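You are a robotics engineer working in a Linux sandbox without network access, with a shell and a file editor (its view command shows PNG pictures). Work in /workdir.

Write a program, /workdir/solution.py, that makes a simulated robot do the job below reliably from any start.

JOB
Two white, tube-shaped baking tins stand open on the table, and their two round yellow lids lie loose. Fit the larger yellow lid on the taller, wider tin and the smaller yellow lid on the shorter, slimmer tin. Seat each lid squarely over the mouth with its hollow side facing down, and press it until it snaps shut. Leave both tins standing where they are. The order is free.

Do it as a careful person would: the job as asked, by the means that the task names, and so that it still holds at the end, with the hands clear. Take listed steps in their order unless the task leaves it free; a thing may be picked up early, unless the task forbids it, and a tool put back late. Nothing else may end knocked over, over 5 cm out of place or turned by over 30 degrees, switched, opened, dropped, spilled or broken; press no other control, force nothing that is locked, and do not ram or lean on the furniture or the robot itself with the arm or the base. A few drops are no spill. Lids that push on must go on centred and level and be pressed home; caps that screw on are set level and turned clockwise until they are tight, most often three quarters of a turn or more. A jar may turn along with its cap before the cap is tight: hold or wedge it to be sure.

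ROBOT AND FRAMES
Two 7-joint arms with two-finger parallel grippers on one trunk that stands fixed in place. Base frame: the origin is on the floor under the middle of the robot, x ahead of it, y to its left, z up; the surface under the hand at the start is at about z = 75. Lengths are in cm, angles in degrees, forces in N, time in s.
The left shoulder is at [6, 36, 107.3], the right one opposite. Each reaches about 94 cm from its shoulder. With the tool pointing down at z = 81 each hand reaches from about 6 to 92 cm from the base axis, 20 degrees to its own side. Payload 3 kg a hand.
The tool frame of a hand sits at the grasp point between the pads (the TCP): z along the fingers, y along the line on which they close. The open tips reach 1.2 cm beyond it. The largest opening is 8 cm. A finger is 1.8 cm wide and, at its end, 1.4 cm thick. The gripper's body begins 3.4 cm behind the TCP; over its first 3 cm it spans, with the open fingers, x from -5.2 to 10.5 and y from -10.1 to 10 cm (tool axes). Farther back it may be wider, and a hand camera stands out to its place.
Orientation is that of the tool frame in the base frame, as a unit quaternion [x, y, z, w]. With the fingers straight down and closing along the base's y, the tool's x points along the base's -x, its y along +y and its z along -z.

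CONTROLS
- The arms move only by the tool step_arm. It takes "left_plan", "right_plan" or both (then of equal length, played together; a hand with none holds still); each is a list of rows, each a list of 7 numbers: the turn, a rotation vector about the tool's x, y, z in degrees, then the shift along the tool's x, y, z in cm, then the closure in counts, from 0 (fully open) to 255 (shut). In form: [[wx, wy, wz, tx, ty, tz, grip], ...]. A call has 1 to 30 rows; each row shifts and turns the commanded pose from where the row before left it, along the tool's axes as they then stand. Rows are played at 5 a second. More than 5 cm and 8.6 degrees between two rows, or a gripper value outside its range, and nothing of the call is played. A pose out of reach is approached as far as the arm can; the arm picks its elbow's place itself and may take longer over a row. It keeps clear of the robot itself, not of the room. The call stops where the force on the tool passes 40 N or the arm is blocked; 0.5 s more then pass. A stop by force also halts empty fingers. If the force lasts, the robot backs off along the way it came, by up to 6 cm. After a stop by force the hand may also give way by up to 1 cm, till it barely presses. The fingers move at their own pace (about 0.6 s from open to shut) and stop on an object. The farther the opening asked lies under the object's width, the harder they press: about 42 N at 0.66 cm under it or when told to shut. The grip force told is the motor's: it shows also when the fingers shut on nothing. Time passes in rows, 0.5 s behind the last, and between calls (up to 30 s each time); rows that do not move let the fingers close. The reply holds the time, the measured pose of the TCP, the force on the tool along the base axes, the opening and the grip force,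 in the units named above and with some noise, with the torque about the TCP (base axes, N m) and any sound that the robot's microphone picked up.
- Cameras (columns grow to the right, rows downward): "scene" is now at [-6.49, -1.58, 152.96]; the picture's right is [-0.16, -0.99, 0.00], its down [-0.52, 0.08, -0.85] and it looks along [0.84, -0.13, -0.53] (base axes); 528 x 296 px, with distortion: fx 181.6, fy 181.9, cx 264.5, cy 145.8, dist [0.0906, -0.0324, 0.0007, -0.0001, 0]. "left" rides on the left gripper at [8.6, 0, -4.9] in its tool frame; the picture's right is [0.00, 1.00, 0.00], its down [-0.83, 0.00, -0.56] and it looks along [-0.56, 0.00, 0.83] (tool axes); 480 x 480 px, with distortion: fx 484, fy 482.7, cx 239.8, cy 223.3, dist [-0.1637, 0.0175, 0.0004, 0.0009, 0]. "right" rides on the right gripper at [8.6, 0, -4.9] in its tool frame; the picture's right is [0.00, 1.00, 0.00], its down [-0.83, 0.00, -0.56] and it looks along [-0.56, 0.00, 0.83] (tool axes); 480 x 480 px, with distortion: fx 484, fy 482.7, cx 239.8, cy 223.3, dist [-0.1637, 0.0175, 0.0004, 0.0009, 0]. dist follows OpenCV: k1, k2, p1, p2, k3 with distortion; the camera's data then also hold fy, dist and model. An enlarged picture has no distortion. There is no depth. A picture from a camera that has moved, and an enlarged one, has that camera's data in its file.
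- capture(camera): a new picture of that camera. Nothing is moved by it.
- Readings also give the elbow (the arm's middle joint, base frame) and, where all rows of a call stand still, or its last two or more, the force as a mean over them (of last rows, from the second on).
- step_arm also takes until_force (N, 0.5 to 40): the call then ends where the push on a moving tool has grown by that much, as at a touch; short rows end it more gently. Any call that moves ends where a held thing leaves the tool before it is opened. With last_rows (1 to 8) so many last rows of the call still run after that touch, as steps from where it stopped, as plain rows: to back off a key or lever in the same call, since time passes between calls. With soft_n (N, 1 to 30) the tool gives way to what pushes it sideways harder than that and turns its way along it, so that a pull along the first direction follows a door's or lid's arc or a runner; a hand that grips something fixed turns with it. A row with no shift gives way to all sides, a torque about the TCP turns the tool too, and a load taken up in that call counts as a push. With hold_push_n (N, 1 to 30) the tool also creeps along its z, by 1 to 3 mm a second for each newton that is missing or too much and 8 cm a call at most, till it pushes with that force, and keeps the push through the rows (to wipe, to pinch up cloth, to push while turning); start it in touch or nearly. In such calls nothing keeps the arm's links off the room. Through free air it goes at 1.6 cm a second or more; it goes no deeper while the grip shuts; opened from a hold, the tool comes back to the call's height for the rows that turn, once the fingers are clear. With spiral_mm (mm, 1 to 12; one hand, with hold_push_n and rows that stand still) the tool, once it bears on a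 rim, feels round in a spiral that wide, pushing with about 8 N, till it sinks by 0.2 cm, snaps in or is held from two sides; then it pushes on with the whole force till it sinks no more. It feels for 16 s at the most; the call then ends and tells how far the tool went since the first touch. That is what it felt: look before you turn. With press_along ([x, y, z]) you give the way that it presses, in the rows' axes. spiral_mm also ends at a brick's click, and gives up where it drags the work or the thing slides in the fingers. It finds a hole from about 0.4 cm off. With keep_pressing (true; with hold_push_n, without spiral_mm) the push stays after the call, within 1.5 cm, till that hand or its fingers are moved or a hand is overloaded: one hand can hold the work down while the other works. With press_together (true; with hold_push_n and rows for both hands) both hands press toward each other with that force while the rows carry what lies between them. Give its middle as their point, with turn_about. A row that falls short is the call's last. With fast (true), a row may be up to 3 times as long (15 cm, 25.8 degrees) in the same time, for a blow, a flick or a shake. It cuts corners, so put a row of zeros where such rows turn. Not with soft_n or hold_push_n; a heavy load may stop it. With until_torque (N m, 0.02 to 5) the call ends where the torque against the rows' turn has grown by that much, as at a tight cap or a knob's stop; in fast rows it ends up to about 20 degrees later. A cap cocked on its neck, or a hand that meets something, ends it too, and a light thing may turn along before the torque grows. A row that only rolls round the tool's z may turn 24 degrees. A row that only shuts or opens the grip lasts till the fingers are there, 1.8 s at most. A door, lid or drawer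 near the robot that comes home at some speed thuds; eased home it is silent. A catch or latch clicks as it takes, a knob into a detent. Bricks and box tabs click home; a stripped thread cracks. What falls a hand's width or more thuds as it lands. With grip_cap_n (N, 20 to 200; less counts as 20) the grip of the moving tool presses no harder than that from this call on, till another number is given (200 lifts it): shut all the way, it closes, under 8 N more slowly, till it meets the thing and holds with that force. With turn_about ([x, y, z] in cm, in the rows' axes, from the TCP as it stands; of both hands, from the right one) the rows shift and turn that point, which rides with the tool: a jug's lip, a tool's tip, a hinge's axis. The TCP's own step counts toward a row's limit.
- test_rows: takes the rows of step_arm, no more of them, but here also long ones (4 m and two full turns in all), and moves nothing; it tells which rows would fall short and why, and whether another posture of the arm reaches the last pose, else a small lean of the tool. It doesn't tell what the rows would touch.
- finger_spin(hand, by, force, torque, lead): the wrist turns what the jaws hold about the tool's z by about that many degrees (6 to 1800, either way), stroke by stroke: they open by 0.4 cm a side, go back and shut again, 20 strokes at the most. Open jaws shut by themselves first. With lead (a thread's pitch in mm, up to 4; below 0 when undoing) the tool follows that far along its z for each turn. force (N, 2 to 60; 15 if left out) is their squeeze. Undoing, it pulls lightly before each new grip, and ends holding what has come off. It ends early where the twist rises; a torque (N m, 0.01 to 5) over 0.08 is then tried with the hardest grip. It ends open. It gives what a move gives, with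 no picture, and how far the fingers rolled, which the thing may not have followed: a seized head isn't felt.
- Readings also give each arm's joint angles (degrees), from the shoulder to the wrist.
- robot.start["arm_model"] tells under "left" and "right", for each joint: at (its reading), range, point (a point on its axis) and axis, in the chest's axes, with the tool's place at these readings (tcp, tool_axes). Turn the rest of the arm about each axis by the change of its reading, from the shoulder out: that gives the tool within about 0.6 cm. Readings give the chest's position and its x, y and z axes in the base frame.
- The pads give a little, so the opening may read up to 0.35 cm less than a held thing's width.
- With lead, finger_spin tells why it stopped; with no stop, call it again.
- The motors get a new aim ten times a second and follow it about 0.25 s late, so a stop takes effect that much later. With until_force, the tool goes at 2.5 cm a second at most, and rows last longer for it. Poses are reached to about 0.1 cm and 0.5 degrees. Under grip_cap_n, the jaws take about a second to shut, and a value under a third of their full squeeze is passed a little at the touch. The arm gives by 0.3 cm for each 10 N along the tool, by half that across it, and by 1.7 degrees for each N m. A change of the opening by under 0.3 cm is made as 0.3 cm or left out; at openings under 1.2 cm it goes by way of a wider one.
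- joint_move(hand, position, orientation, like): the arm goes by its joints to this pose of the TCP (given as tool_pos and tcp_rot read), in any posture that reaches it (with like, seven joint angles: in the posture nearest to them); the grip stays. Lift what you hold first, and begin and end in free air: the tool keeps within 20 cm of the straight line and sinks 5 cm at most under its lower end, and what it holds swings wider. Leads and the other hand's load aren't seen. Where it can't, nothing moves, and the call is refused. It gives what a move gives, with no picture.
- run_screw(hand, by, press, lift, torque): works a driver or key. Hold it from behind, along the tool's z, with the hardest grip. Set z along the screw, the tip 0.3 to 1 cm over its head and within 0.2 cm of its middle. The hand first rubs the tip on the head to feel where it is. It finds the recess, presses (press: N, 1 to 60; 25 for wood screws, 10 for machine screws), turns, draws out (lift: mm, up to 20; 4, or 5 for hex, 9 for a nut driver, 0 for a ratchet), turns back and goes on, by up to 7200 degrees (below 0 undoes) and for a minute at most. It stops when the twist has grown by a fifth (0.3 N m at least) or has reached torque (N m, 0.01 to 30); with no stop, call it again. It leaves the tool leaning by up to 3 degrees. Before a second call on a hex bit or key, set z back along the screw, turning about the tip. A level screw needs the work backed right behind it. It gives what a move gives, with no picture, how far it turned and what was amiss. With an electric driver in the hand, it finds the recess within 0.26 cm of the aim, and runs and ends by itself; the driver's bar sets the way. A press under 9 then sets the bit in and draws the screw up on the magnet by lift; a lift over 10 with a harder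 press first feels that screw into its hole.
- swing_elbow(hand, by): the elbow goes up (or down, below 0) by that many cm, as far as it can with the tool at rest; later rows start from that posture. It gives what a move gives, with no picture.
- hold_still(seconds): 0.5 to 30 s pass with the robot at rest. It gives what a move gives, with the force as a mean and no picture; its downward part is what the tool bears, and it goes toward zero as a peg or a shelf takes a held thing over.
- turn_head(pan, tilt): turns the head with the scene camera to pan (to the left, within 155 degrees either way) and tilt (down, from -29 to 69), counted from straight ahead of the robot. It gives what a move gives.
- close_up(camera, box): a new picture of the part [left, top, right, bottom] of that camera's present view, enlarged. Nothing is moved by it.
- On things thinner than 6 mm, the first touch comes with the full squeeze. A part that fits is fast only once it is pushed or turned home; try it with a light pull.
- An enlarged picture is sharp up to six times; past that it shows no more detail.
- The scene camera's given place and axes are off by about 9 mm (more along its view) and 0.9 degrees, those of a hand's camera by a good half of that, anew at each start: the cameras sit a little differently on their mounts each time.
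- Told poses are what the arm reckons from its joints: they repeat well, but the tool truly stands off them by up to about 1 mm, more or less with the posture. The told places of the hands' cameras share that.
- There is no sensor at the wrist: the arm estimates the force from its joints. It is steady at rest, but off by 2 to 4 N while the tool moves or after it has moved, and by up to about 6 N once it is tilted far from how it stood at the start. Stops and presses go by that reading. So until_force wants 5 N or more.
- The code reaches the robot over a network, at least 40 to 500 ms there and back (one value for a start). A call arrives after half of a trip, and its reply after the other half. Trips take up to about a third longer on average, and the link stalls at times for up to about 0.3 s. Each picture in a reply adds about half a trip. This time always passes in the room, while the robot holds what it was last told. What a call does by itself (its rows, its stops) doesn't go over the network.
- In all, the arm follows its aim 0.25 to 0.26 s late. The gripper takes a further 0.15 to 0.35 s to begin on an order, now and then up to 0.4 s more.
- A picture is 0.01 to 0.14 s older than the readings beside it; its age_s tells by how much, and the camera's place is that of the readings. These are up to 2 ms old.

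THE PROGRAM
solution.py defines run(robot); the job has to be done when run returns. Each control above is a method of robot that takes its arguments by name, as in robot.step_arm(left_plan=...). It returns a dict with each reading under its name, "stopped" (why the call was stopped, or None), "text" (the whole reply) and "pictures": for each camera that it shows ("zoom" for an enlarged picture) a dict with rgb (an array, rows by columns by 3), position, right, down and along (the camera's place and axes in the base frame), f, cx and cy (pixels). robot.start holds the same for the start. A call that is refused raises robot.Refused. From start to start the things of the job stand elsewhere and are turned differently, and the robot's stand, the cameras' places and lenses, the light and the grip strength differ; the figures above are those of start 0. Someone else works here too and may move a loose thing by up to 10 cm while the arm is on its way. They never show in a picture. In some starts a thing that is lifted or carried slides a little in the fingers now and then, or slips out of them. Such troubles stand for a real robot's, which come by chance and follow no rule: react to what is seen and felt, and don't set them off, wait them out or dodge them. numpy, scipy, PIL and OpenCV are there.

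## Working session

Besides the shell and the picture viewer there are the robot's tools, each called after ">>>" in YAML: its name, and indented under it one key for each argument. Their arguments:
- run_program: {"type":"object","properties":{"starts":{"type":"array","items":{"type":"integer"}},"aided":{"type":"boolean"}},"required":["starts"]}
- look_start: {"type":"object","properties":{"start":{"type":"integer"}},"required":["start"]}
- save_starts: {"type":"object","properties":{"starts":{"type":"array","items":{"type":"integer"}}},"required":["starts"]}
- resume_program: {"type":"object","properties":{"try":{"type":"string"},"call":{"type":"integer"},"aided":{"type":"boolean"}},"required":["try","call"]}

Start 0 reads:
time: 0.0
left_tool_pos: [54.9, 18.45, 102.81]
left_tcp_rot: [0.0, 1.0, 0.0, 0.0]
left_force: [0.0, 0.0, 0.0]
left_wrist_torque: [0.0, 0.0, 0.0]
left_width: 7.99
left_grip_force: 0.0
left_joint angles: [14.2, -2.0, 5.5, 127.6, 0.2, 54.4, 19.6]
left_elbow: [12.71, 33.52, 139.2]
right_tool_pos: [57.62, -32.85, 102.89]
right_tcp_rot: [0.0, 1.0, -0.001, 0.001]
right_force: [0.0, 0.0, 0.0]
right_wrist_torque: [0.0, 0.0, 0.0]
right_width: 7.99
right_grip_force: 0.0
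right_joint angles: [2.3, -2.5, 1.2, 128.2, -0.1, 54.3, 3.6]
right_elbow: [12.78, -35.62, 139.2]
chest position: [-0.01, 0.01, 107.3]
chest axes: [[1.0, -0.0002, 0.0], [0.0002, 1.0, 0.0], [0.0, 0.0, 1.0]]
head pan, tilt: [-9.1, 32.1]
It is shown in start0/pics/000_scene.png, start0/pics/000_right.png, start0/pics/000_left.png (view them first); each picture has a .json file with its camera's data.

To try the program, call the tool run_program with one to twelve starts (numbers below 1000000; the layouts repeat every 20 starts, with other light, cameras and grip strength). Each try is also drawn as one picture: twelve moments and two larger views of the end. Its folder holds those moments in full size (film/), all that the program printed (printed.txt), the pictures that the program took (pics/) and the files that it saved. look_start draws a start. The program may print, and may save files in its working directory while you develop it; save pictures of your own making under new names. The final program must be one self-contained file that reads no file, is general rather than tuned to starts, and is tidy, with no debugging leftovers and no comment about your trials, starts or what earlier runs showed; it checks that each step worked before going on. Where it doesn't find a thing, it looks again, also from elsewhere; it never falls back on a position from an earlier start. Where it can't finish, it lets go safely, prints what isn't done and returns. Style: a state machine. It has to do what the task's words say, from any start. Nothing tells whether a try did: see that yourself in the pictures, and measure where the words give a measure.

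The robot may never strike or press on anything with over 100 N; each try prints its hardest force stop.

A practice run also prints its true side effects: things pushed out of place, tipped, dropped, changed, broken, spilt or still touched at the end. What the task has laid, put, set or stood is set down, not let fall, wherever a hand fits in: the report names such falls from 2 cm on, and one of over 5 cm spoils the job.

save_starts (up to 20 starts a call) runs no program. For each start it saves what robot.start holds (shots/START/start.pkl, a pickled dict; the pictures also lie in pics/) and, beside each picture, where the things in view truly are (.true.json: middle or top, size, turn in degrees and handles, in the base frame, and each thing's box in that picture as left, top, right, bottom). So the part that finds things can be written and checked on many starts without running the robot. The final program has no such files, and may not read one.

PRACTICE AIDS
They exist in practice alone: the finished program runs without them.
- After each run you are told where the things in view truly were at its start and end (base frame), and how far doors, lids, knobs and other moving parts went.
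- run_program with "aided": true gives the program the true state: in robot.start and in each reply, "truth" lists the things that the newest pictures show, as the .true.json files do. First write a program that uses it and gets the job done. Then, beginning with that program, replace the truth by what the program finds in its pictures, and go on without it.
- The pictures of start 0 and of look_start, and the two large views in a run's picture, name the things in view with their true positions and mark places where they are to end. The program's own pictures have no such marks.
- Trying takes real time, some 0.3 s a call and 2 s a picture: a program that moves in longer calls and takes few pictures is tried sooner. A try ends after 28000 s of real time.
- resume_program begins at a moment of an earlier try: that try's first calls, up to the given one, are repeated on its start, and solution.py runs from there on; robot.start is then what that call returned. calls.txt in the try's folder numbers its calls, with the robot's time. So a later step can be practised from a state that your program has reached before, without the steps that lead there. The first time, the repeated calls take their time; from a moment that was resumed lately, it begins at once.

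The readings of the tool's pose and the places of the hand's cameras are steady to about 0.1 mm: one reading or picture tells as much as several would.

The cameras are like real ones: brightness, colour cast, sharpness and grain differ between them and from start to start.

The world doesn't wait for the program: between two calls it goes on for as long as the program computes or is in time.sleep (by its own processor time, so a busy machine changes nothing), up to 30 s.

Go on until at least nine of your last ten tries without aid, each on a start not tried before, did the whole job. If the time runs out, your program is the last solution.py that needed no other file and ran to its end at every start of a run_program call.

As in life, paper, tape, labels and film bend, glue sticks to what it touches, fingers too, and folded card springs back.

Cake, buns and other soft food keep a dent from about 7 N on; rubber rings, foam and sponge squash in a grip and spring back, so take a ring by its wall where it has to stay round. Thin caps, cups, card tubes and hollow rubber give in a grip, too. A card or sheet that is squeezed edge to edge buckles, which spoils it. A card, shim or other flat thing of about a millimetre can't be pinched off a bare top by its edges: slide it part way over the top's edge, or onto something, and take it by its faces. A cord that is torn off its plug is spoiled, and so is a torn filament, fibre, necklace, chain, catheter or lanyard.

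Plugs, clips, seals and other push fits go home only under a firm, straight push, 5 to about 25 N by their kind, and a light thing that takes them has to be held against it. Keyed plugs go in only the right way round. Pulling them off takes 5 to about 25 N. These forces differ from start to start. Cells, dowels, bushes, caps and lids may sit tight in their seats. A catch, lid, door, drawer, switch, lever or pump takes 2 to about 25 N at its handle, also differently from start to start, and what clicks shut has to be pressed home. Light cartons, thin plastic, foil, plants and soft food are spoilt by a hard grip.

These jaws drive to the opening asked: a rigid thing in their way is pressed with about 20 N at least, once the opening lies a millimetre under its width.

```bash
cd /workdir; ls -laR . | head -50; cat start0/pics/*.json; nproc; free -g; python3 -c "import cv2, scipy, numpy; print(cv2.__version__, scipy.__version__, numpy.__version__)"; pip list 2>/dev/null
```

```text
.:
total 16
drwxr-xr-x  4 agent agent 4096 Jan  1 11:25 .
drwxr-xr-x 22 root  root  4096 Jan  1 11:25 ..
drwxr-xr-x  2 agent agent 4096 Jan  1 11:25 pics
drwxr-xr-x  3 agent agent 4096 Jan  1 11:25 start0

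./pics:
total 8
drwxr-xr-x 2 agent agent 4096 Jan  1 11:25 .
drwxr-xr-x 4 agent agent 4096 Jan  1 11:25 ..

./start0:
total 12
drwxr-xr-x 3 agent agent 4096 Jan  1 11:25 .
drwxr-xr-x 4 agent agent 4096 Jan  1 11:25 ..
drwxr-xr-x 2 agent agent 4096 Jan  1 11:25 pics

./start0/pics:
total 864
drwxr-xr-x 2 agent agent   4096 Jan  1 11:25 .
drwxr-xr-x 3 agent agent   4096 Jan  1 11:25 ..
-rw-r--r-- 1 agent agent    269 Jan  1  1970 000_left.json
-rw-r--r-- 1 agent agent 310772 Jan  1  1970 000_left.png
-rw-r--r-- 1 agent agent    271 Jan  1  1970 000_right.json
-rw-r--r-- 1 agent agent 341848 Jan  1  1970 000_right.png
-rw-r--r-- 1 agent agent    275 Jan  1  1970 000_scene.json
-rw-r--r-- 1 agent agent 207728 Jan  1  1970 000_scene.png
{"position": [46.34, 18.43, 107.69], "right": [0.0, 1.0, -0.0004], "down": [0.8271, 0.0003, 0.5621], "along": [0.5621, -0.0004, -0.8271], "f": 484.0, "cx": 239.8, "cy": 223.3, "fy": 482.7, "dist": [-0.1637, 0.0175, 0.0004, 0.0009, 0], "model": "radial", "age_s": 0.037}{"position": [48.99, -32.79, 107.75], "right": [0.0004, 1.0, -0.0026], "down": [0.826, 0.0011, 0.5637], "along": [0.5636, -0.0023, -0.826], "f": 484.0, "cx": 239.8, "cy": 223.3, "fy": 482.7, "dist": [-0.1637, 0.0175, 0.0004, 0.0009, 0], "model": "radial", "age_s": 0.028}{"position": [-6.49, -1.58, 152.96], "right": [-0.158, -0.9874, 0.0], "down": [-0.5245, 0.0839, -0.8472], "along": [0.8366, -0.1338, -0.5312], "f": 181.6, "cx": 264.5, "cy": 145.8, "fy": 181.9, "dist": [0.0906, -0.0324, 0.0007, -0.0001, 0], "model": "radial", "age_s": 0.042}2
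               total        used        free      shared  buff/cache   available
Mem:               3           0           3           0           0           3
Swap:              0           0           0
4.12.0 1.16.1 2.3.5
```

View /workdir/start0/pics/000_scene.png

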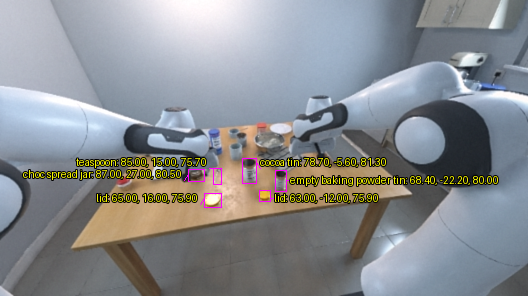

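View /workdir/start0/pics/000_right.png

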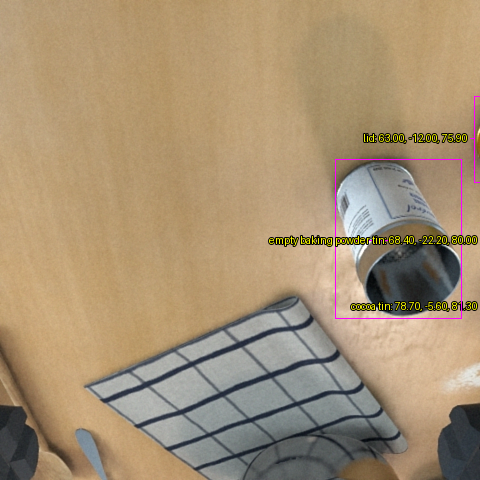

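View /workdir/start0/pics/000_left.png

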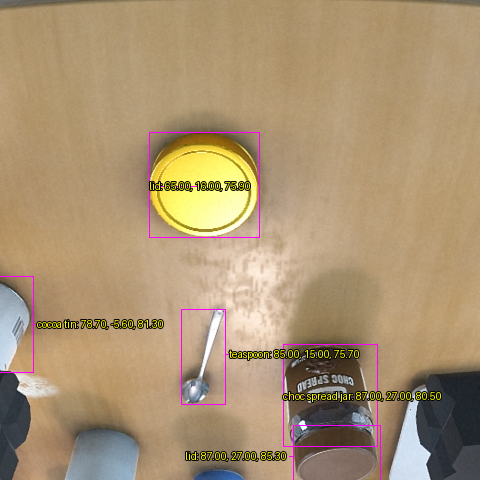

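>>> save_starts:
  starts: [0,1,2,3,4,5,6,7,8,9,10,11,12,13,14,15,16,17,18,19]

```text
shots/0: start.pkl, pics/000_scene.true.json, pics/000_right.true.json, pics/000_left.true.json
shots/1: start.pkl, pics/000_scene.true.json, pics/000_right.true.json, pics/000_left.true.json
shots/2: start.pkl, pics/000_scene.true.json, pics/000_right.true.json, pics/000_left.true.json
shots/3: start.pkl, pics/000_scene.true.json, pics/000_right.true.json, pics/000_left.true.json
shots/4: start.pkl, pics/000_scene.true.json, pics/000_right.true.json, pics/000_left.true.json
shots/5: start.pkl, pics/000_scene.true.json, pics/000_right.true.json, pics/000_left.true.json
shots/6: start.pkl, pics/000_scene.true.json, pics/000_right.true.json, pics/000_left.true.json
shots/7: start.pkl, pics/000_scene.true.json, pics/000_right.true.json, pics/000_left.true.json
shots/8: start.pkl, pics/000_scene.true.json, pics/000_right.true.json, pics/000_left.true.json
shots/9: start.pkl, pics/000_scene.true.json, pics/000_right.true.json, pics/000_left.true.json
shots/10: start.pkl, pics/000_scene.true.json, pics/000_right.true.json, pics/000_left.true.json
shots/11: start.pkl, pics/000_scene.true.json, pics/000_right.true.json, pics/000_left.true.json
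shots/12: start.pkl, pics/000_scene.true.json, pics/000_right.true.json, pics/000_left.true.json
shots/13: start.pkl, pics/000_scene.true.json, pics/000_right.true.json, pics/000_left.true.json
shots/14: start.pkl, pics/000_scene.true.json, pics/000_right.true.json, pics/000_left.true.json
shots/15: start.pkl, pics/000_scene.true.json, pics/000_right.true.json, pics/000_left.true.json
shots/16: start.pkl, pics/000_scene.true.json, pics/000_right.true.json, pics/000_left.true.json
shots/17: start.pkl, pics/000_scene.true.json, pics/000_right.true.json, pics/000_left.true.json
shots/18: start.pkl, pics/000_scene.true.json, pics/000_right.true.json, pics/000_left.true.json
shots/19: start.pkl, pics/000_scene.true.json, pics/000_right.true.json, pics/000_left.true.json
```

```bash
cd /workdir; ls shots/0 shots/0/pics; cat shots/0/pics/000_scene.true.json; echo; cat shots/0/pics/000_left.true.json; echo; python3 -c "
import pickle
d=pickle.load(open('shots/0/start.pkl','rb'))
for k,v in d.items():
    if k=='pictures':
        for c,p in v.items(): print(c,{a:(b if a!='rgb' else b.shape) for a,b in p.items()})
    else: print(k,repr(v))
"
```

```text
shots/0:
pics
start.pkl

shots/0/pics:
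000_left.json
000_left.png
000_left.true.json
000_right.json
000_right.png
000_right.true.json
000_scene.json
000_scene.png
000_scene.true.json
{"time_s": 0.0, "things": [{"name": "cocoa tin", "centre": [78.7, -5.6, 81.3], "size": [7.8, 7.8, 12.6], "yaw": 48.0, "tilt": 0, "foot_top_z": [75.0, 87.6], "box": [242, 158, 256, 183]}, {"name": "empty baking powder tin", "centre": [68.4, -22.2, 80.0], "size": [6.0, 6.0, 10.0], "yaw": -119.0, "tilt": 0, "foot_top_z": [75.0, 85.0], "box": [275, 170, 286, 191]}, {"name": "lid", "centre": [65.0, 16.0, 75.9], "size": [8.6, 8.6, 1.8], "yaw": -90.0, "tilt": 0, "foot_top_z": [75.0, 76.8], "box": [204, 193, 221, 207]}, {"name": "lid", "centre": [63.0, -12.0, 75.9], "size": [6.8, 6.8, 1.8], "yaw": -90.0, "tilt": 0, "foot_top_z": [75.0, 76.8], "box": [259, 190, 270, 201]}, {"name": "lid", "centre": [87.0, 27.0, 85.3], "size": [7.4, 7.3, 2.0], "yaw": -80.0, "tilt": 0, "foot_top_z": [84.3, 86.3]}, {"name": "choc spread jar", "centre": [87.0, 27.0, 80.5], "size": [7.8, 7.8, 11.0], "yaw": -80.0, "tilt": 0, "foot_top_z": [75.0, 86.0], "box": [188, 169, 204, 181]}, {"name": "teaspoon", "centre": [85.0, 15.0, 75.7], "size": [14.0, 2.9, 1.4], "yaw": -15.0, "tilt": 0, "foot_top_z": [75.0, 76.4], "handles": [[83.1, 15.5, 75.7]], "box": [213, 168, 221, 184]}]}
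{"time_s": 0.0, "things": [{"name": "cocoa tin", "centre": [78.7, -5.6, 81.3], "size": [7.8, 7.8, 12.6], "yaw": 48.0, "tilt": 0, "foot_top_z": [75.0, 87.6], "box": [-31, 276, 33, 372]}, {"name": "empty baking powder tin", "centre": [68.4, -22.2, 80.0], "size": [6.0, 6.0, 10.0], "yaw": -119.0, "tilt": 0, "foot_top_z": [75.0, 85.0]}, {"name": "lid", "centre": [65.0, 16.0, 75.9], "size": [8.6, 8.6, 1.8], "yaw": -90.0, "tilt": 0, "foot_top_z": [75.0, 76.8], "box": [149, 132, 259, 237]}, {"name": "lid", "centre": [63.0, -12.0, 75.9], "size": [6.8, 6.8, 1.8], "yaw": -90.0, "tilt": 0, "foot_top_z": [75.0, 76.8]}, {"name": "lid", "centre": [87.0, 27.0, 85.3], "size": [7.4, 7.3, 2.0], "yaw": -80.0, "tilt": 0, "foot_top_z": [84.3, 86.3], "box": [293, 425, 380, 488]}, {"name": "choc spread jar", "centre": [87.0, 27.0, 80.5], "size": [7.8, 7.8, 11.0], "yaw": -80.0, "tilt": 0, "foot_top_z": [75.0, 86.0], "box": [283, 344, 377, 446]}, {"name": "teaspoon", "centre": [85.0, 15.0, 75.7], "size": [14.0, 2.9, 1.4], "yaw": -15.0, "tilt": 0, "foot_top_z": [75.0, 76.4], "handles": [[83.1, 15.5, 75.7]], "box": [181, 309, 225, 404]}]}
stopped None
text 'time: 0.0\nleft_tool_pos: [54.9, 18.45, 102.81]\nleft_tcp_rot: [0.0, 1.0, 0.0, 0.0]\nleft_force: [0.0, 0.0, 0.0]\nleft_wrist_torque: [0.0, 0.0, 0.0]\nleft_width: 7.99\nleft_grip_force: 0.0\nleft_joint angles: [14.2, -2.0, 5.5, 127.6, 0.2, 54.4, 19.6]\nleft_elbow: [12.71, 33.52, 139.2]\nright_tool_pos: [57.62, -32.85, 102.89]\nright_tcp_rot: [0.0, 1.0, -0.001, 0.001]\nright_force: [0.0, 0.0, 0.0]\nright_wrist_torque: [0.0, 0.0, 0.0]\nright_width: 7.99\nright_grip_force: 0.0\nright_joint angles: [2.3, -2.5, 1.2, 128.2, -0.1, 54.3, 3.6]\nright_elbow: [12.78, -35.62, 139.2]\nchest position: [-0.01, 0.01, 107.3]\nchest axes: [[1.0, -0.0002, 0.0], [0.0002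, 1.0, 0.0], [0.0, 0.0, 1.0]]\nhead pan, tilt: [-9.1, 32.1]'
time 0.0
left_tool_pos [54.9, 18.45, 102.81]
left_tcp_rot [0.0, 1.0, 0.0, 0.0]
left_force [0.0, 0.0, 0.0]
left_wrist_torque [0.0, 0.0, 0.0]
left_width 7.99
left_grip_force 0.0
left_joint angles [14.2, -2.0, 5.5, 127.6, 0.2, 54.4, 19.6]
left_elbow [12.71, 33.52, 139.2]
right_tool_pos [57.62, -32.85, 102.89]
right_tcp_rot [0.0, 1.0, -0.001, 0.001]
right_force [0.0, 0.0, 0.0]
right_wrist_torque [0.0, 0.0, 0.0]
right_width 7.99
right_grip_force 0.0
right_joint angles [2.3, -2.5, 1.2, 128.2, -0.1, 54.3, 3.6]
right_elbow [12.78, -35.62, 139.2]
chest position [-0.01, 0.01, 107.3]
chest axes [[1.0, -0.0002, 0.0], [0.0002, 1.0, 0.0], [0.0, 0.0, 1.0]]
head pan, tilt [-9.1, 32.1]
scene {'position': array([ -6.49,  -1.58, 152.96]), 'right': array([-0.158 , -0.9874,  0.    ]), 'down': array([-0.5245,  0.0839, -0.8472]), 'along': array([ 0.8366, -0.1338, -0.5312]), 'f': 181.6, 'cx': 264.5, 'cy': 145.8, 'fy': 181.9, 'dist': array([ 0.0906, -0.0324,  0.0007, -0.0001,  0.    ]), 'model': 'radial', 'age_s': 0.042, 'rgb': (296, 528, 3)}
right {'position': array([ 48.99, -32.79, 107.75]), 'right': array([ 4.0e-04,  1.0e+00, -2.6e-03]), 'down': array([0.826 , 0.0011, 0.5637]), 'along': array([ 0.5636, -0.0023, -0.826 ]), 'f': 484.0, 'cx': 239.8, 'cy': 223.3, 'fy': 482.7, 'dist': array([-0.1637,  0.0175,  0.0004,  0.0009,  0.    ]), 'model': 'radial', 'age_s': 0.028, 'rgb': (480, 480, 3)}
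left {'position': array([ 46.34,  18.43, 107.69]), 'right': array([ 0.e+00,  1.e+00, -4.e-04]), 'down': array([8.271e-01, 3.000e-04, 5.621e-01]), 'along': array([ 5.621e-01, -4.000e-04, -8.271e-01]), 'f': 484.0, 'cx': 239.8, 'cy': 223.3, 'fy': 482.7, 'dist': array([-0.1637,  0.0175,  0.0004,  0.0009,  0.    ]), 'model': 'radial', 'age_s': 0.037, 'rgb': (480, 480, 3)}
arm_model {'left': {'at': [14.24, -2.03, 5.48, 127.64, 0.24, 54.4, 19.56], 'range': [[-164.0, 164.0], [-99.0, 99.0], [-164.0, 164.0], [6.0, 174.0], [-164.0, 164.0], [-33.0, 179.0], [-209.0, 119.0]], 'point': [[6.0, 36.0, 0.0], [6.0, 36.0, 0.0], [4.92, 36.27, 31.58], [12.68, 33.49, 31.87], [46.61, 21.4, 16.21], [46.61, 21.4, 16.21], [54.89, 18.45, 5.51]], 'axis': [[0.0, 0.0, -1.0], [0.2459, 0.9693, 0.0], [0.0343, -0.0087, -0.9994], [0.3373, 0.9414, 0.0034], [-0.7659, 0.2723, 0.5824], [0.335, 0.9422, 0.0], [0.0004, -0.0001, 1.0]], 'slides': [False, False, False, False, False, False, False], 'tcp': [54.89, 18.45, -4.49], 'tool_axes': [[-1.0, 0.0003, 0.0004], [0.0003, 1.0, 0.0001], [-0.0004, 0.0001, -1.0]]}, 'right': {'at': [2.28, -2.55, 1.24, 128.16, -0.06, 54.3, 3.59], 'range': [[-164.0, 164.0], [-99.0, 99.0], [-164.0, 164.0], [6.0, 174.0], [-164.0, 164.0], [-33.0, 179.0], [-209.0, 119.0]], 'point': [[6.0, -36.0, 0.0], [6.0, -36.0, 0.0], [4.6, -36.06, 31.57], [12.82, -35.55, 31.94], [48.78, -33.35, 16.28], [48.78, -33.35, 16.28], [57.58, -32.82, 5.59]], 'axis': [[0.0, 0.0, 1.0], [-0.0398, 0.9992, 0.0], [-0.0444, -0.0018, 0.999], [-0.0615, 0.9981, -0.001], [0.8115, 0.0494, -0.5823], [-0.0621, 0.9981, -0.0019], [0.0016, -0.0018, -1.0]], 'slides': [False, False, False, False, False, False, False], 'tcp': [57.59, -32.84, -4.41], 'tool_axes': [[-1.0, 0.0005, -0.0016], [0.0005, 1.0, -0.0018], [0.0016, -0.0018, -1.0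]]}}
```

```bash
cd /workdir; python3 -c "
import pickle,json
for s in range(20):
    d=pickle.load(open(f'shots/{s}/start.pkl','rb'))
    print(s,d['left_tool_pos'],d['right_tool_pos'],d['head pan, tilt'],d['chest position'], d['left_tcp_rot'])
    T={}
    for c in ['scene','left','right']:
      for t in json.load(open(f'shots/{s}/pics/000_{c}.true.json'))['things']:
        T[(t['name'],tuple(t['centre']))]=t
    for t in T.values():
        print('    ',t['name'],t['centre'],t['size'],t['yaw'],t['tilt'],t['foot_top_z'])
"
python3 -c "
import cv2,numpy as np
for k in range(4):
    ims=[]
    for s in range(5*k,5*k+5):
        a=cv2.imread(f'shots/{s}/pics/000_scene.png')
        a=cv2.resize(a[80:260,100:420],None,fx=2,fy=2,interpolation=cv2.INTER_CUBIC)
        l=cv2.resize(cv2.imread(f'shots/{s}/pics/000_left.png'),(360,360));r=cv2.resize(cv2.imread(f'shots/{s}/pics/000_right.png'),(360,360))
        ims.append(np.hstack([a,r,l]))
    cv2.imwrite(f'/tmp/m{k}.png',np.vstack(ims))
"
```

```text
0 [54.9, 18.45, 102.81] [57.62, -32.85, 102.89] [-9.1, 32.1] [-0.01, 0.01, 107.3] [0.0, 1.0, 0.0, 0.0]
     cocoa tin [78.7, -5.6, 81.3] [7.8, 7.8, 12.6] 48.0 0 [75.0, 87.6]
     empty baking powder tin [68.4, -22.2, 80.0] [6.0, 6.0, 10.0] -119.0 0 [75.0, 85.0]
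     lid [65.0, 16.0, 75.9] [8.6, 8.6, 1.8] -90.0 0 [75.0, 76.8]
     lid [63.0, -12.0, 75.9] [6.8, 6.8, 1.8] -90.0 0 [75.0, 76.8]
     lid [87.0, 27.0, 85.3] [7.4, 7.3, 2.0] -80.0 0 [84.3, 86.3]
     choc spread jar [87.0, 27.0, 80.5] [7.8, 7.8, 11.0] -80.0 0 [75.0, 86.0]
     teaspoon [85.0, 15.0, 75.7] [14.0, 2.9, 1.4] -15.0 0 [75.0, 76.4]
1 [61.42, 15.69, 110.61] [50.46, -30.9, 102.16] [-7.1, 44.4] [0.01, -0.0, 107.27] [0.0, 1.0, 0.0, 0.0]
     cocoa tin [57.8, 6.9, 81.3] [7.8, 7.8, 12.6] 173.0 0 [75.0, 87.6]
     empty baking powder tin [54.6, -26.5, 80.0] [6.0, 6.0, 10.0] 155.0 0 [75.0, 85.0]
     lid [60.0, 21.0, 75.9] [8.6, 8.6, 1.8] -90.0 0 [75.0, 76.8]
     lid [58.0, -7.0, 75.9] [6.8, 6.8, 1.8] -90.0 0 [75.0, 76.8]
     lid [82.0, 32.0, 85.3] [7.4, 7.3, 2.0] -80.0 0 [84.3, 86.3]
     choc spread jar [82.0, 32.0, 80.5] [7.8, 7.8, 11.0] -80.0 0 [75.0, 86.0]
     teaspoon [80.0, 20.0, 75.7] [14.0, 2.9, 1.4] -15.0 0 [75.0, 76.4]
2 [60.8, 22.02, 108.92] [56.16, -26.5, 110.17] [14.9, 54.6] [0.01, -0.0, 107.3] [-0.001, 1.0, 0.0, 0.0]
     cocoa tin [64.1, 14.0, 81.3] [7.8, 7.8, 12.6] 89.0 0 [75.0, 87.6]
     empty baking powder tin [64.3, -24.7, 80.0] [6.0, 6.0, 10.0] 15.0 0 [75.0, 85.0]
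     lid [70.0, 26.0, 75.9] [8.6, 8.6, 1.8] -90.0 0 [75.0, 76.8]
     lid [68.0, -2.0, 75.9] [6.8, 6.8, 1.8] -90.0 0 [75.0, 76.8]
     lid [92.0, 37.0, 85.3] [7.4, 7.3, 2.0] -80.0 0 [84.3, 86.3]
3 [47.83, 8.06, 104.74] [54.85, -32.82, 108.94] [-24.7, 50.5] [-0.01, 0.01, 107.29] [0.0, 1.0, 0.0, 0.0]
     cocoa tin [80.3, -5.7, 81.3] [7.8, 7.8, 12.6] -34.0 0 [75.0, 87.6]
     empty baking powder tin [72.9, -43.1, 80.0] [6.0, 6.0, 10.0] 49.0 0 [75.0, 85.0]
     lid [65.0, 16.0, 75.9] [8.6, 8.6, 1.8] -90.0 0 [75.0, 76.8]
     lid [63.0, -12.0, 75.9] [6.8, 6.8, 1.8] -90.0 0 [75.0, 76.8]
4 [51.98, 15.45, 105.56] [50.07, -26.85, 105.61] [7.3, 53.1] [0.02, 0.01, 107.3] [0.0, 1.0, 0.0, 0.0]
     cocoa tin [66.8, 7.4, 81.3] [7.8, 7.8, 12.6] 175.0 0 [75.0, 87.6]
     empty baking powder tin [48.5, -32.8, 80.0] [6.0, 6.0, 10.0] -32.0 0 [75.0, 85.0]
     lid [43.0, 3.0, 75.9] [6.8, 6.8, 1.8] -90.0 0 [75.0, 76.8]
     lid [45.0, 31.0, 75.9] [8.6, 8.6, 1.8] -90.0 0 [75.0, 76.8]
     lid [67.0, 42.0, 85.3] [7.4, 7.3, 2.0] -80.0 0 [84.3, 86.3]
     teaspoon [65.0, 30.0, 75.7] [14.0, 2.9, 1.4] -15.0 0 [75.0, 76.4]
     choc spread jar [67.0, 42.0, 80.5] [7.8, 7.8, 11.0] -80.0 0 [75.0, 86.0]
     mug [83.9, 16.3, 79.8] [11.0, 8.4, 9.7] -20.0 0 [75.0, 84.7]Traceback (most recent call last):
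  File "<string>", line 11, in <module>
    print('    ',t['name'],t['centre'],t['size'],t['yaw'],t['tilt'],t['foot_top_z'])
                                       ~^^^^^^^^
KeyError: 'size'
```

View /tmp/m0.png

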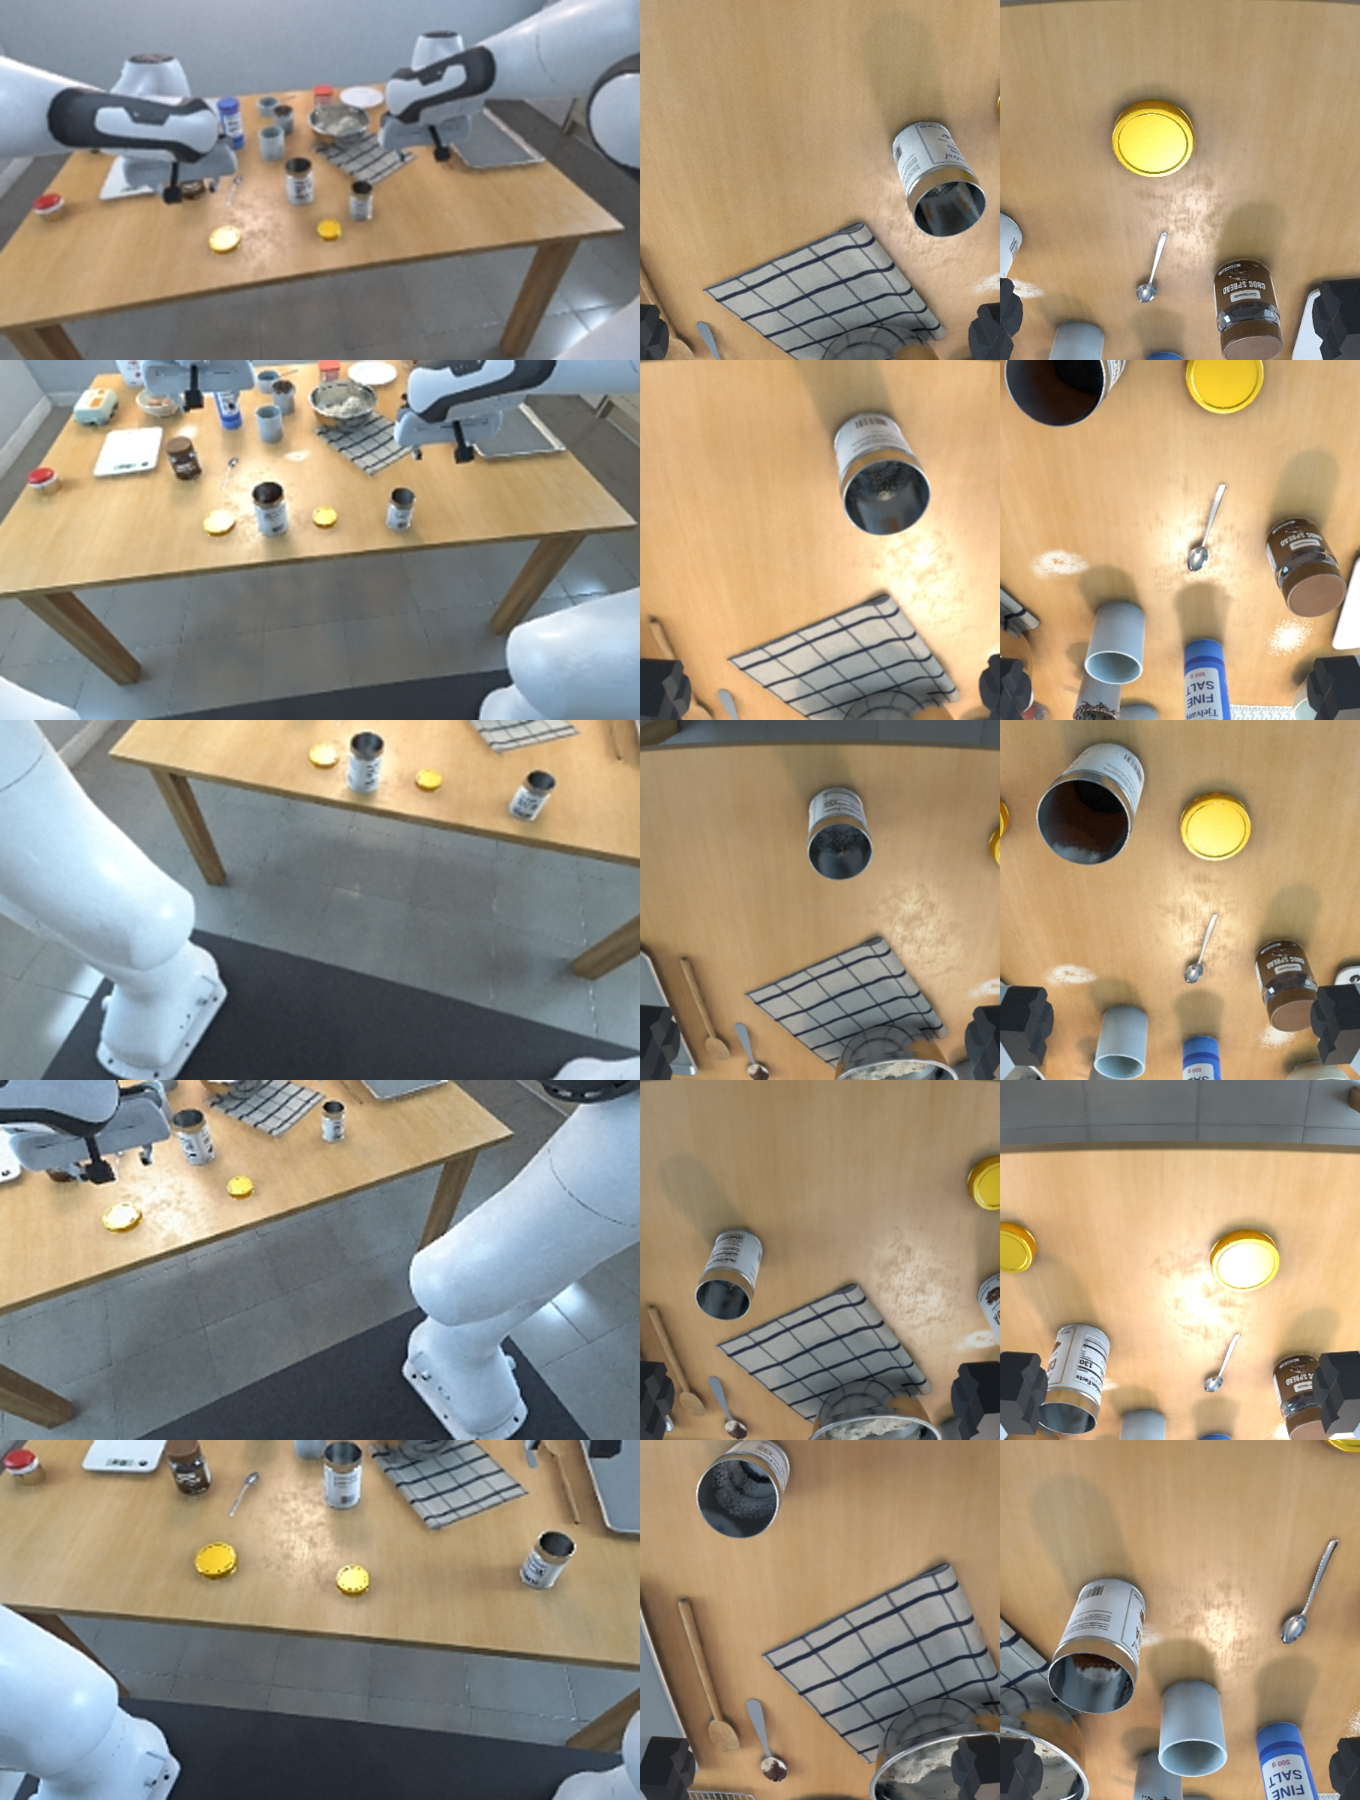

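```bash
cd /workdir; python3 -c "
import pickle,json
for s in range(20):
    d=pickle.load(open(f'shots/{s}/start.pkl','rb'))
    print(s,d['left_tool_pos'],d['right_tool_pos'],d['head pan, tilt'])
    T={}
    for c in ['scene','left','right']:
      for t in json.load(open(f'shots/{s}/pics/000_{c}.true.json'))['things']:
        T[(t['name'],str(t.get('centre',t.get('top'))))]=t
    for t in T.values():
        if s in (4,) and 'size' not in t: print(t)
        if 'size' in t and (('tin' in t['name']) or (t['name']=='lid' and t['centre'][2]<80)): print('    ',t['name'],t['centre'],t['size'],t['yaw'],t['tilt'],t['foot_top_z'])
"

```

```text
0 [54.9, 18.45, 102.81] [57.62, -32.85, 102.89] [-9.1, 32.1]
     cocoa tin [78.7, -5.6, 81.3] [7.8, 7.8, 12.6] 48.0 0 [75.0, 87.6]
     empty baking powder tin [68.4, -22.2, 80.0] [6.0, 6.0, 10.0] -119.0 0 [75.0, 85.0]
     lid [65.0, 16.0, 75.9] [8.6, 8.6, 1.8] -90.0 0 [75.0, 76.8]
     lid [63.0, -12.0, 75.9] [6.8, 6.8, 1.8] -90.0 0 [75.0, 76.8]
1 [61.42, 15.69, 110.61] [50.46, -30.9, 102.16] [-7.1, 44.4]
     cocoa tin [57.8, 6.9, 81.3] [7.8, 7.8, 12.6] 173.0 0 [75.0, 87.6]
     empty baking powder tin [54.6, -26.5, 80.0] [6.0, 6.0, 10.0] 155.0 0 [75.0, 85.0]
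     lid [60.0, 21.0, 75.9] [8.6, 8.6, 1.8] -90.0 0 [75.0, 76.8]
     lid [58.0, -7.0, 75.9] [6.8, 6.8, 1.8] -90.0 0 [75.0, 76.8]
2 [60.8, 22.02, 108.92] [56.16, -26.5, 110.17] [14.9, 54.6]
     cocoa tin [64.1, 14.0, 81.3] [7.8, 7.8, 12.6] 89.0 0 [75.0, 87.6]
     empty baking powder tin [64.3, -24.7, 80.0] [6.0, 6.0, 10.0] 15.0 0 [75.0, 85.0]
     lid [70.0, 26.0, 75.9] [8.6, 8.6, 1.8] -90.0 0 [75.0, 76.8]
     lid [68.0, -2.0, 75.9] [6.8, 6.8, 1.8] -90.0 0 [75.0, 76.8]
3 [47.83, 8.06, 104.74] [54.85, -32.82, 108.94] [-24.7, 50.5]
     cocoa tin [80.3, -5.7, 81.3] [7.8, 7.8, 12.6] -34.0 0 [75.0, 87.6]
     empty baking powder tin [72.9, -43.1, 80.0] [6.0, 6.0, 10.0] 49.0 0 [75.0, 85.0]
     lid [65.0, 16.0, 75.9] [8.6, 8.6, 1.8] -90.0 0 [75.0, 76.8]
     lid [63.0, -12.0, 75.9] [6.8, 6.8, 1.8] -90.0 0 [75.0, 76.8]
4 [51.98, 15.45, 105.56] [50.07, -26.85, 105.61] [7.3, 53.1]
     cocoa tin [66.8, 7.4, 81.3] [7.8, 7.8, 12.6] 175.0 0 [75.0, 87.6]
     empty baking powder tin [48.5, -32.8, 80.0] [6.0, 6.0, 10.0] -32.0 0 [75.0, 85.0]
     lid [43.0, 3.0, 75.9] [6.8, 6.8, 1.8] -90.0 0 [75.0, 76.8]
     lid [45.0, 31.0, 75.9] [8.6, 8.6, 1.8] -90.0 0 [75.0, 76.8]
{'name': 'checked tea towel', 'centre': [77.9, -15.7, 75.2], 'corners': [[97.5, -18.6, 75.1], [83.8, 3.0, 75.6], [58.4, -12.7, 75.6], [72.0, -34.5, 75.1]], 'top_z': 76.2, 'own_corners': [[72.0, -34.5, 75.1], [71.9, -34.4, 75.3], [97.4, -18.5, 75.3], [97.5, -18.6, 75.1]], 'lies_open': 0.51, 'box': [162, 162, 499, 432]}
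5 [63.56, 25.16, 104.57] [52.47, -18.52, 109.84] [-12.5, 47.3]
     cocoa tin [88.0, 11.2, 81.3] [7.8, 7.8, 12.6] -149.0 0 [75.0, 87.6]
     empty baking powder tin [63.4, -22.9, 80.0] [6.0, 6.0, 10.0] 39.0 0 [75.0, 85.0]
     lid [65.0, 26.0, 75.9] [8.6, 8.6, 1.8] -90.0 0 [75.0, 76.8]
     lid [63.0, -2.0, 75.9] [6.8, 6.8, 1.8] -90.0 0 [75.0, 76.8]
6 [52.07, 15.48, 103.65] [49.32, -26.82, 101.93] [2.2, 41.6]
     cocoa tin [86.7, 5.7, 81.3] [7.8, 7.8, 12.6] 149.0 0 [75.0, 87.6]
     empty baking powder tin [66.6, -21.2, 80.0] [6.0, 6.0, 10.0] 109.0 0 [75.0, 85.0]
     lid [65.0, 21.0, 75.9] [8.6, 8.6, 1.8] -90.0 0 [75.0, 76.8]
     lid [63.0, -7.0, 75.9] [6.8, 6.8, 1.8] -90.0 0 [75.0, 76.8]
7 [47.97, 7.35, 102.02] [53.8, -32.58, 101.62] [6.0, 53.4]
     cocoa tin [66.5, -0.5, 81.3] [7.8, 7.8, 12.6] 99.0 0 [75.0, 87.6]
     empty baking powder tin [65.1, -35.7, 80.0] [6.0, 6.0, 10.0] 103.0 0 [75.0, 85.0]
     lid [65.0, 16.0, 75.9] [8.6, 8.6, 1.8] -90.0 0 [75.0, 76.8]
     lid [63.0, -12.0, 75.9] [6.8, 6.8, 1.8] -90.0 0 [75.0, 76.8]
8 [58.04, 20.21, 109.03] [52.97, -31.77, 101.3] [-8.2, 39.8]
     cocoa tin [63.9, -2.2, 81.3] [7.8, 7.8, 12.6] 164.0 0 [75.0, 87.6]
     empty baking powder tin [61.9, -28.3, 80.0] [6.0, 6.0, 10.0] -59.0 0 [75.0, 85.0]
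     lid [63.0, -12.0, 75.9] [6.8, 6.8, 1.8] -90.0 0 [75.0, 76.8]
     lid [65.0, 16.0, 75.9] [8.6, 8.6, 1.8] -90.0 0 [75.0, 76.8]
9 [62.2, 14.25, 105.82] [53.79, -24.57, 102.5] [7.4, 37.5]
     cocoa tin [82.9, 1.6, 81.3] [7.8, 7.8, 12.6] -25.0 0 [75.0, 87.6]
     empty baking powder tin [56.5, -30.5, 80.0] [6.0, 6.0, 10.0] -105.0 0 [75.0, 85.0]
     lid [65.0, 21.0, 75.9] [8.6, 8.6, 1.8] -90.0 0 [75.0, 76.8]
     lid [63.0, -7.0, 75.9] [6.8, 6.8, 1.8] -90.0 0 [75.0, 76.8]
10 [47.54, 24.82, 111.13] [49.67, -17.17, 110.65] [-11.1, 43.4]
     cocoa tin [67.8, 10.8, 81.3] [7.8, 7.8, 12.6] -122.0 0 [75.0, 87.6]
     empty baking powder tin [79.1, -11.5, 80.0] [6.0, 6.0, 10.0] 28.0 0 [75.0, 85.0]
     lid [70.0, 26.0, 75.9] [8.6, 8.6, 1.8] -90.0 0 [75.0, 76.8]
     lid [68.0, -2.0, 75.9] [6.8, 6.8, 1.8] -90.0 0 [75.0, 76.8]
11 [47.52, 20.63, 102.46] [49.77, -14.43, 106.38] [4.6, 33.4]
     cocoa tin [61.4, 12.6, 81.3] [7.8, 7.8, 12.6] -161.0 0 [75.0, 87.6]
     empty baking powder tin [59.5, -15.7, 80.0] [6.0, 6.0, 10.0] -162.0 0 [75.0, 85.0]
     lid [65.0, 26.0, 75.9] [8.6, 8.6, 1.8] -90.0 0 [75.0, 76.8]
     lid [63.0, -2.0, 75.9] [6.8, 6.8, 1.8] -90.0 0 [75.0, 76.8]
12 [66.07, 19.72, 111.3] [58.42, -32.0, 109.42] [-12.4, 39.0]
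     cocoa tin [75.7, 9.0, 81.3] [7.8, 7.8, 12.6] 169.0 0 [75.0, 87.6]
     empty baking powder tin [55.4, -25.2, 80.0] [6.0, 6.0, 10.0] 113.0 0 [75.0, 85.0]
     lid [65.0, 26.0, 75.9] [8.6, 8.6, 1.8] -90.0 0 [75.0, 76.8]
     lid [63.0, -2.0, 75.9] [6.8, 6.8, 1.8] -90.0 0 [75.0, 76.8]
13 [58.62, 22.74, 104.18] [54.17, -17.78, 110.98] [4.5, 48.1]
     cocoa tin [69.2, 31.1, 81.3] [7.8, 7.8, 12.6] -6.0 0 [75.0, 87.6]
     empty baking powder tin [67.2, -40.8, 80.0] [6.0, 6.0, 10.0] -98.0 0 [75.0, 85.0]
     lid [65.0, 21.0, 75.9] [8.6, 8.6, 1.8] -90.0 0 [75.0, 76.8]
     lid [63.0, -7.0, 75.9] [6.8, 6.8, 1.8] -90.0 0 [75.0, 76.8]
14 [47.43, 22.7, 101.26] [54.01, -17.91, 106.68] [15.7, 29.9]
     cocoa tin [76.1, 9.0, 81.3] [7.8, 7.8, 12.6] -34.0 0 [75.0, 87.6]
     empty baking powder tin [77.0, -1.2, 80.0] [6.0, 6.0, 10.0] 177.0 0 [75.0, 85.0]
     lid [65.0, 21.0, 75.9] [8.6, 8.6, 1.8] -90.0 0 [75.0, 76.8]
     lid [63.0, -7.0, 75.9] [6.8, 6.8, 1.8] -90.0 0 [75.0, 76.8]
15 [63.62, 17.55, 106.19] [55.56, -27.12, 106.48] [-4.4, 50.3]
     cocoa tin [56.2, 4.9, 81.3] [7.8, 7.8, 12.6] 57.0 0 [75.0, 87.6]
     empty baking powder tin [52.9, -22.6, 80.0] [6.0, 6.0, 10.0] 83.0 0 [75.0, 85.0]
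     lid [60.0, 21.0, 75.9] [8.6, 8.6, 1.8] -90.0 0 [75.0, 76.8]
     lid [58.0, -7.0, 75.9] [6.8, 6.8, 1.8] -90.0 0 [75.0, 76.8]
16 [58.69, 14.58, 107.04] [47.92, -30.4, 104.94] [-7.6, 29.9]
     cocoa tin [78.8, 8.8, 81.3] [7.8, 7.8, 12.6] -32.0 0 [75.0, 87.6]
     empty baking powder tin [73.7, -30.7, 80.0] [6.0, 6.0, 10.0] 39.0 0 [75.0, 85.0]
     lid [70.0, 21.0, 75.9] [8.6, 8.6, 1.8] -90.0 0 [75.0, 76.8]
     lid [68.0, -7.0, 75.9] [6.8, 6.8, 1.8] -90.0 0 [75.0, 76.8]
17 [46.56, 22.62, 111.11] [61.11, -30.67, 100.97] [-8.7, 38.3]
     cocoa tin [55.8, 7.6, 81.3] [7.8, 7.8, 12.6] -99.0 0 [75.0, 87.6]
     empty baking powder tin [71.3, -20.2, 80.0] [6.0, 6.0, 10.0] 146.0 0 [75.0, 85.0]
     lid [63.0, -2.0, 75.9] [6.8, 6.8, 1.8] -90.0 0 [75.0, 76.8]
     lid [65.0, 26.0, 75.9] [8.6, 8.6, 1.8] -90.0 0 [75.0, 76.8]
18 [46.76, 23.0, 107.51] [58.84, -30.67, 105.73] [-9.5, 37.8]
     cocoa tin [55.4, 9.9, 81.3] [7.8, 7.8, 12.6] 131.0 0 [75.0, 87.6]
     empty baking powder tin [68.9, -24.0, 80.0] [6.0, 6.0, 10.0] -101.0 0 [75.0, 85.0]
     lid [60.0, 26.0, 75.9] [8.6, 8.6, 1.8] -90.0 0 [75.0, 76.8]
     lid [58.0, -2.0, 75.9] [6.8, 6.8, 1.8] -90.0 0 [75.0, 76.8]
19 [56.0, 17.32, 107.95] [46.74, -30.87, 101.63] [10.6, 42.5]
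     cocoa tin [84.4, -5.8, 81.3] [7.8, 7.8, 12.6] -156.0 0 [75.0, 87.6]
     empty baking powder tin [67.1, -31.8, 80.0] [6.0, 6.0, 10.0] -167.0 0 [75.0, 85.0]
     lid [60.0, 16.0, 75.9] [8.6, 8.6, 1.8] -90.0 0 [75.0, 76.8]
     lid [58.0, -12.0, 75.9] [6.8, 6.8, 1.8] -90.0 0 [75.0, 76.8]
```

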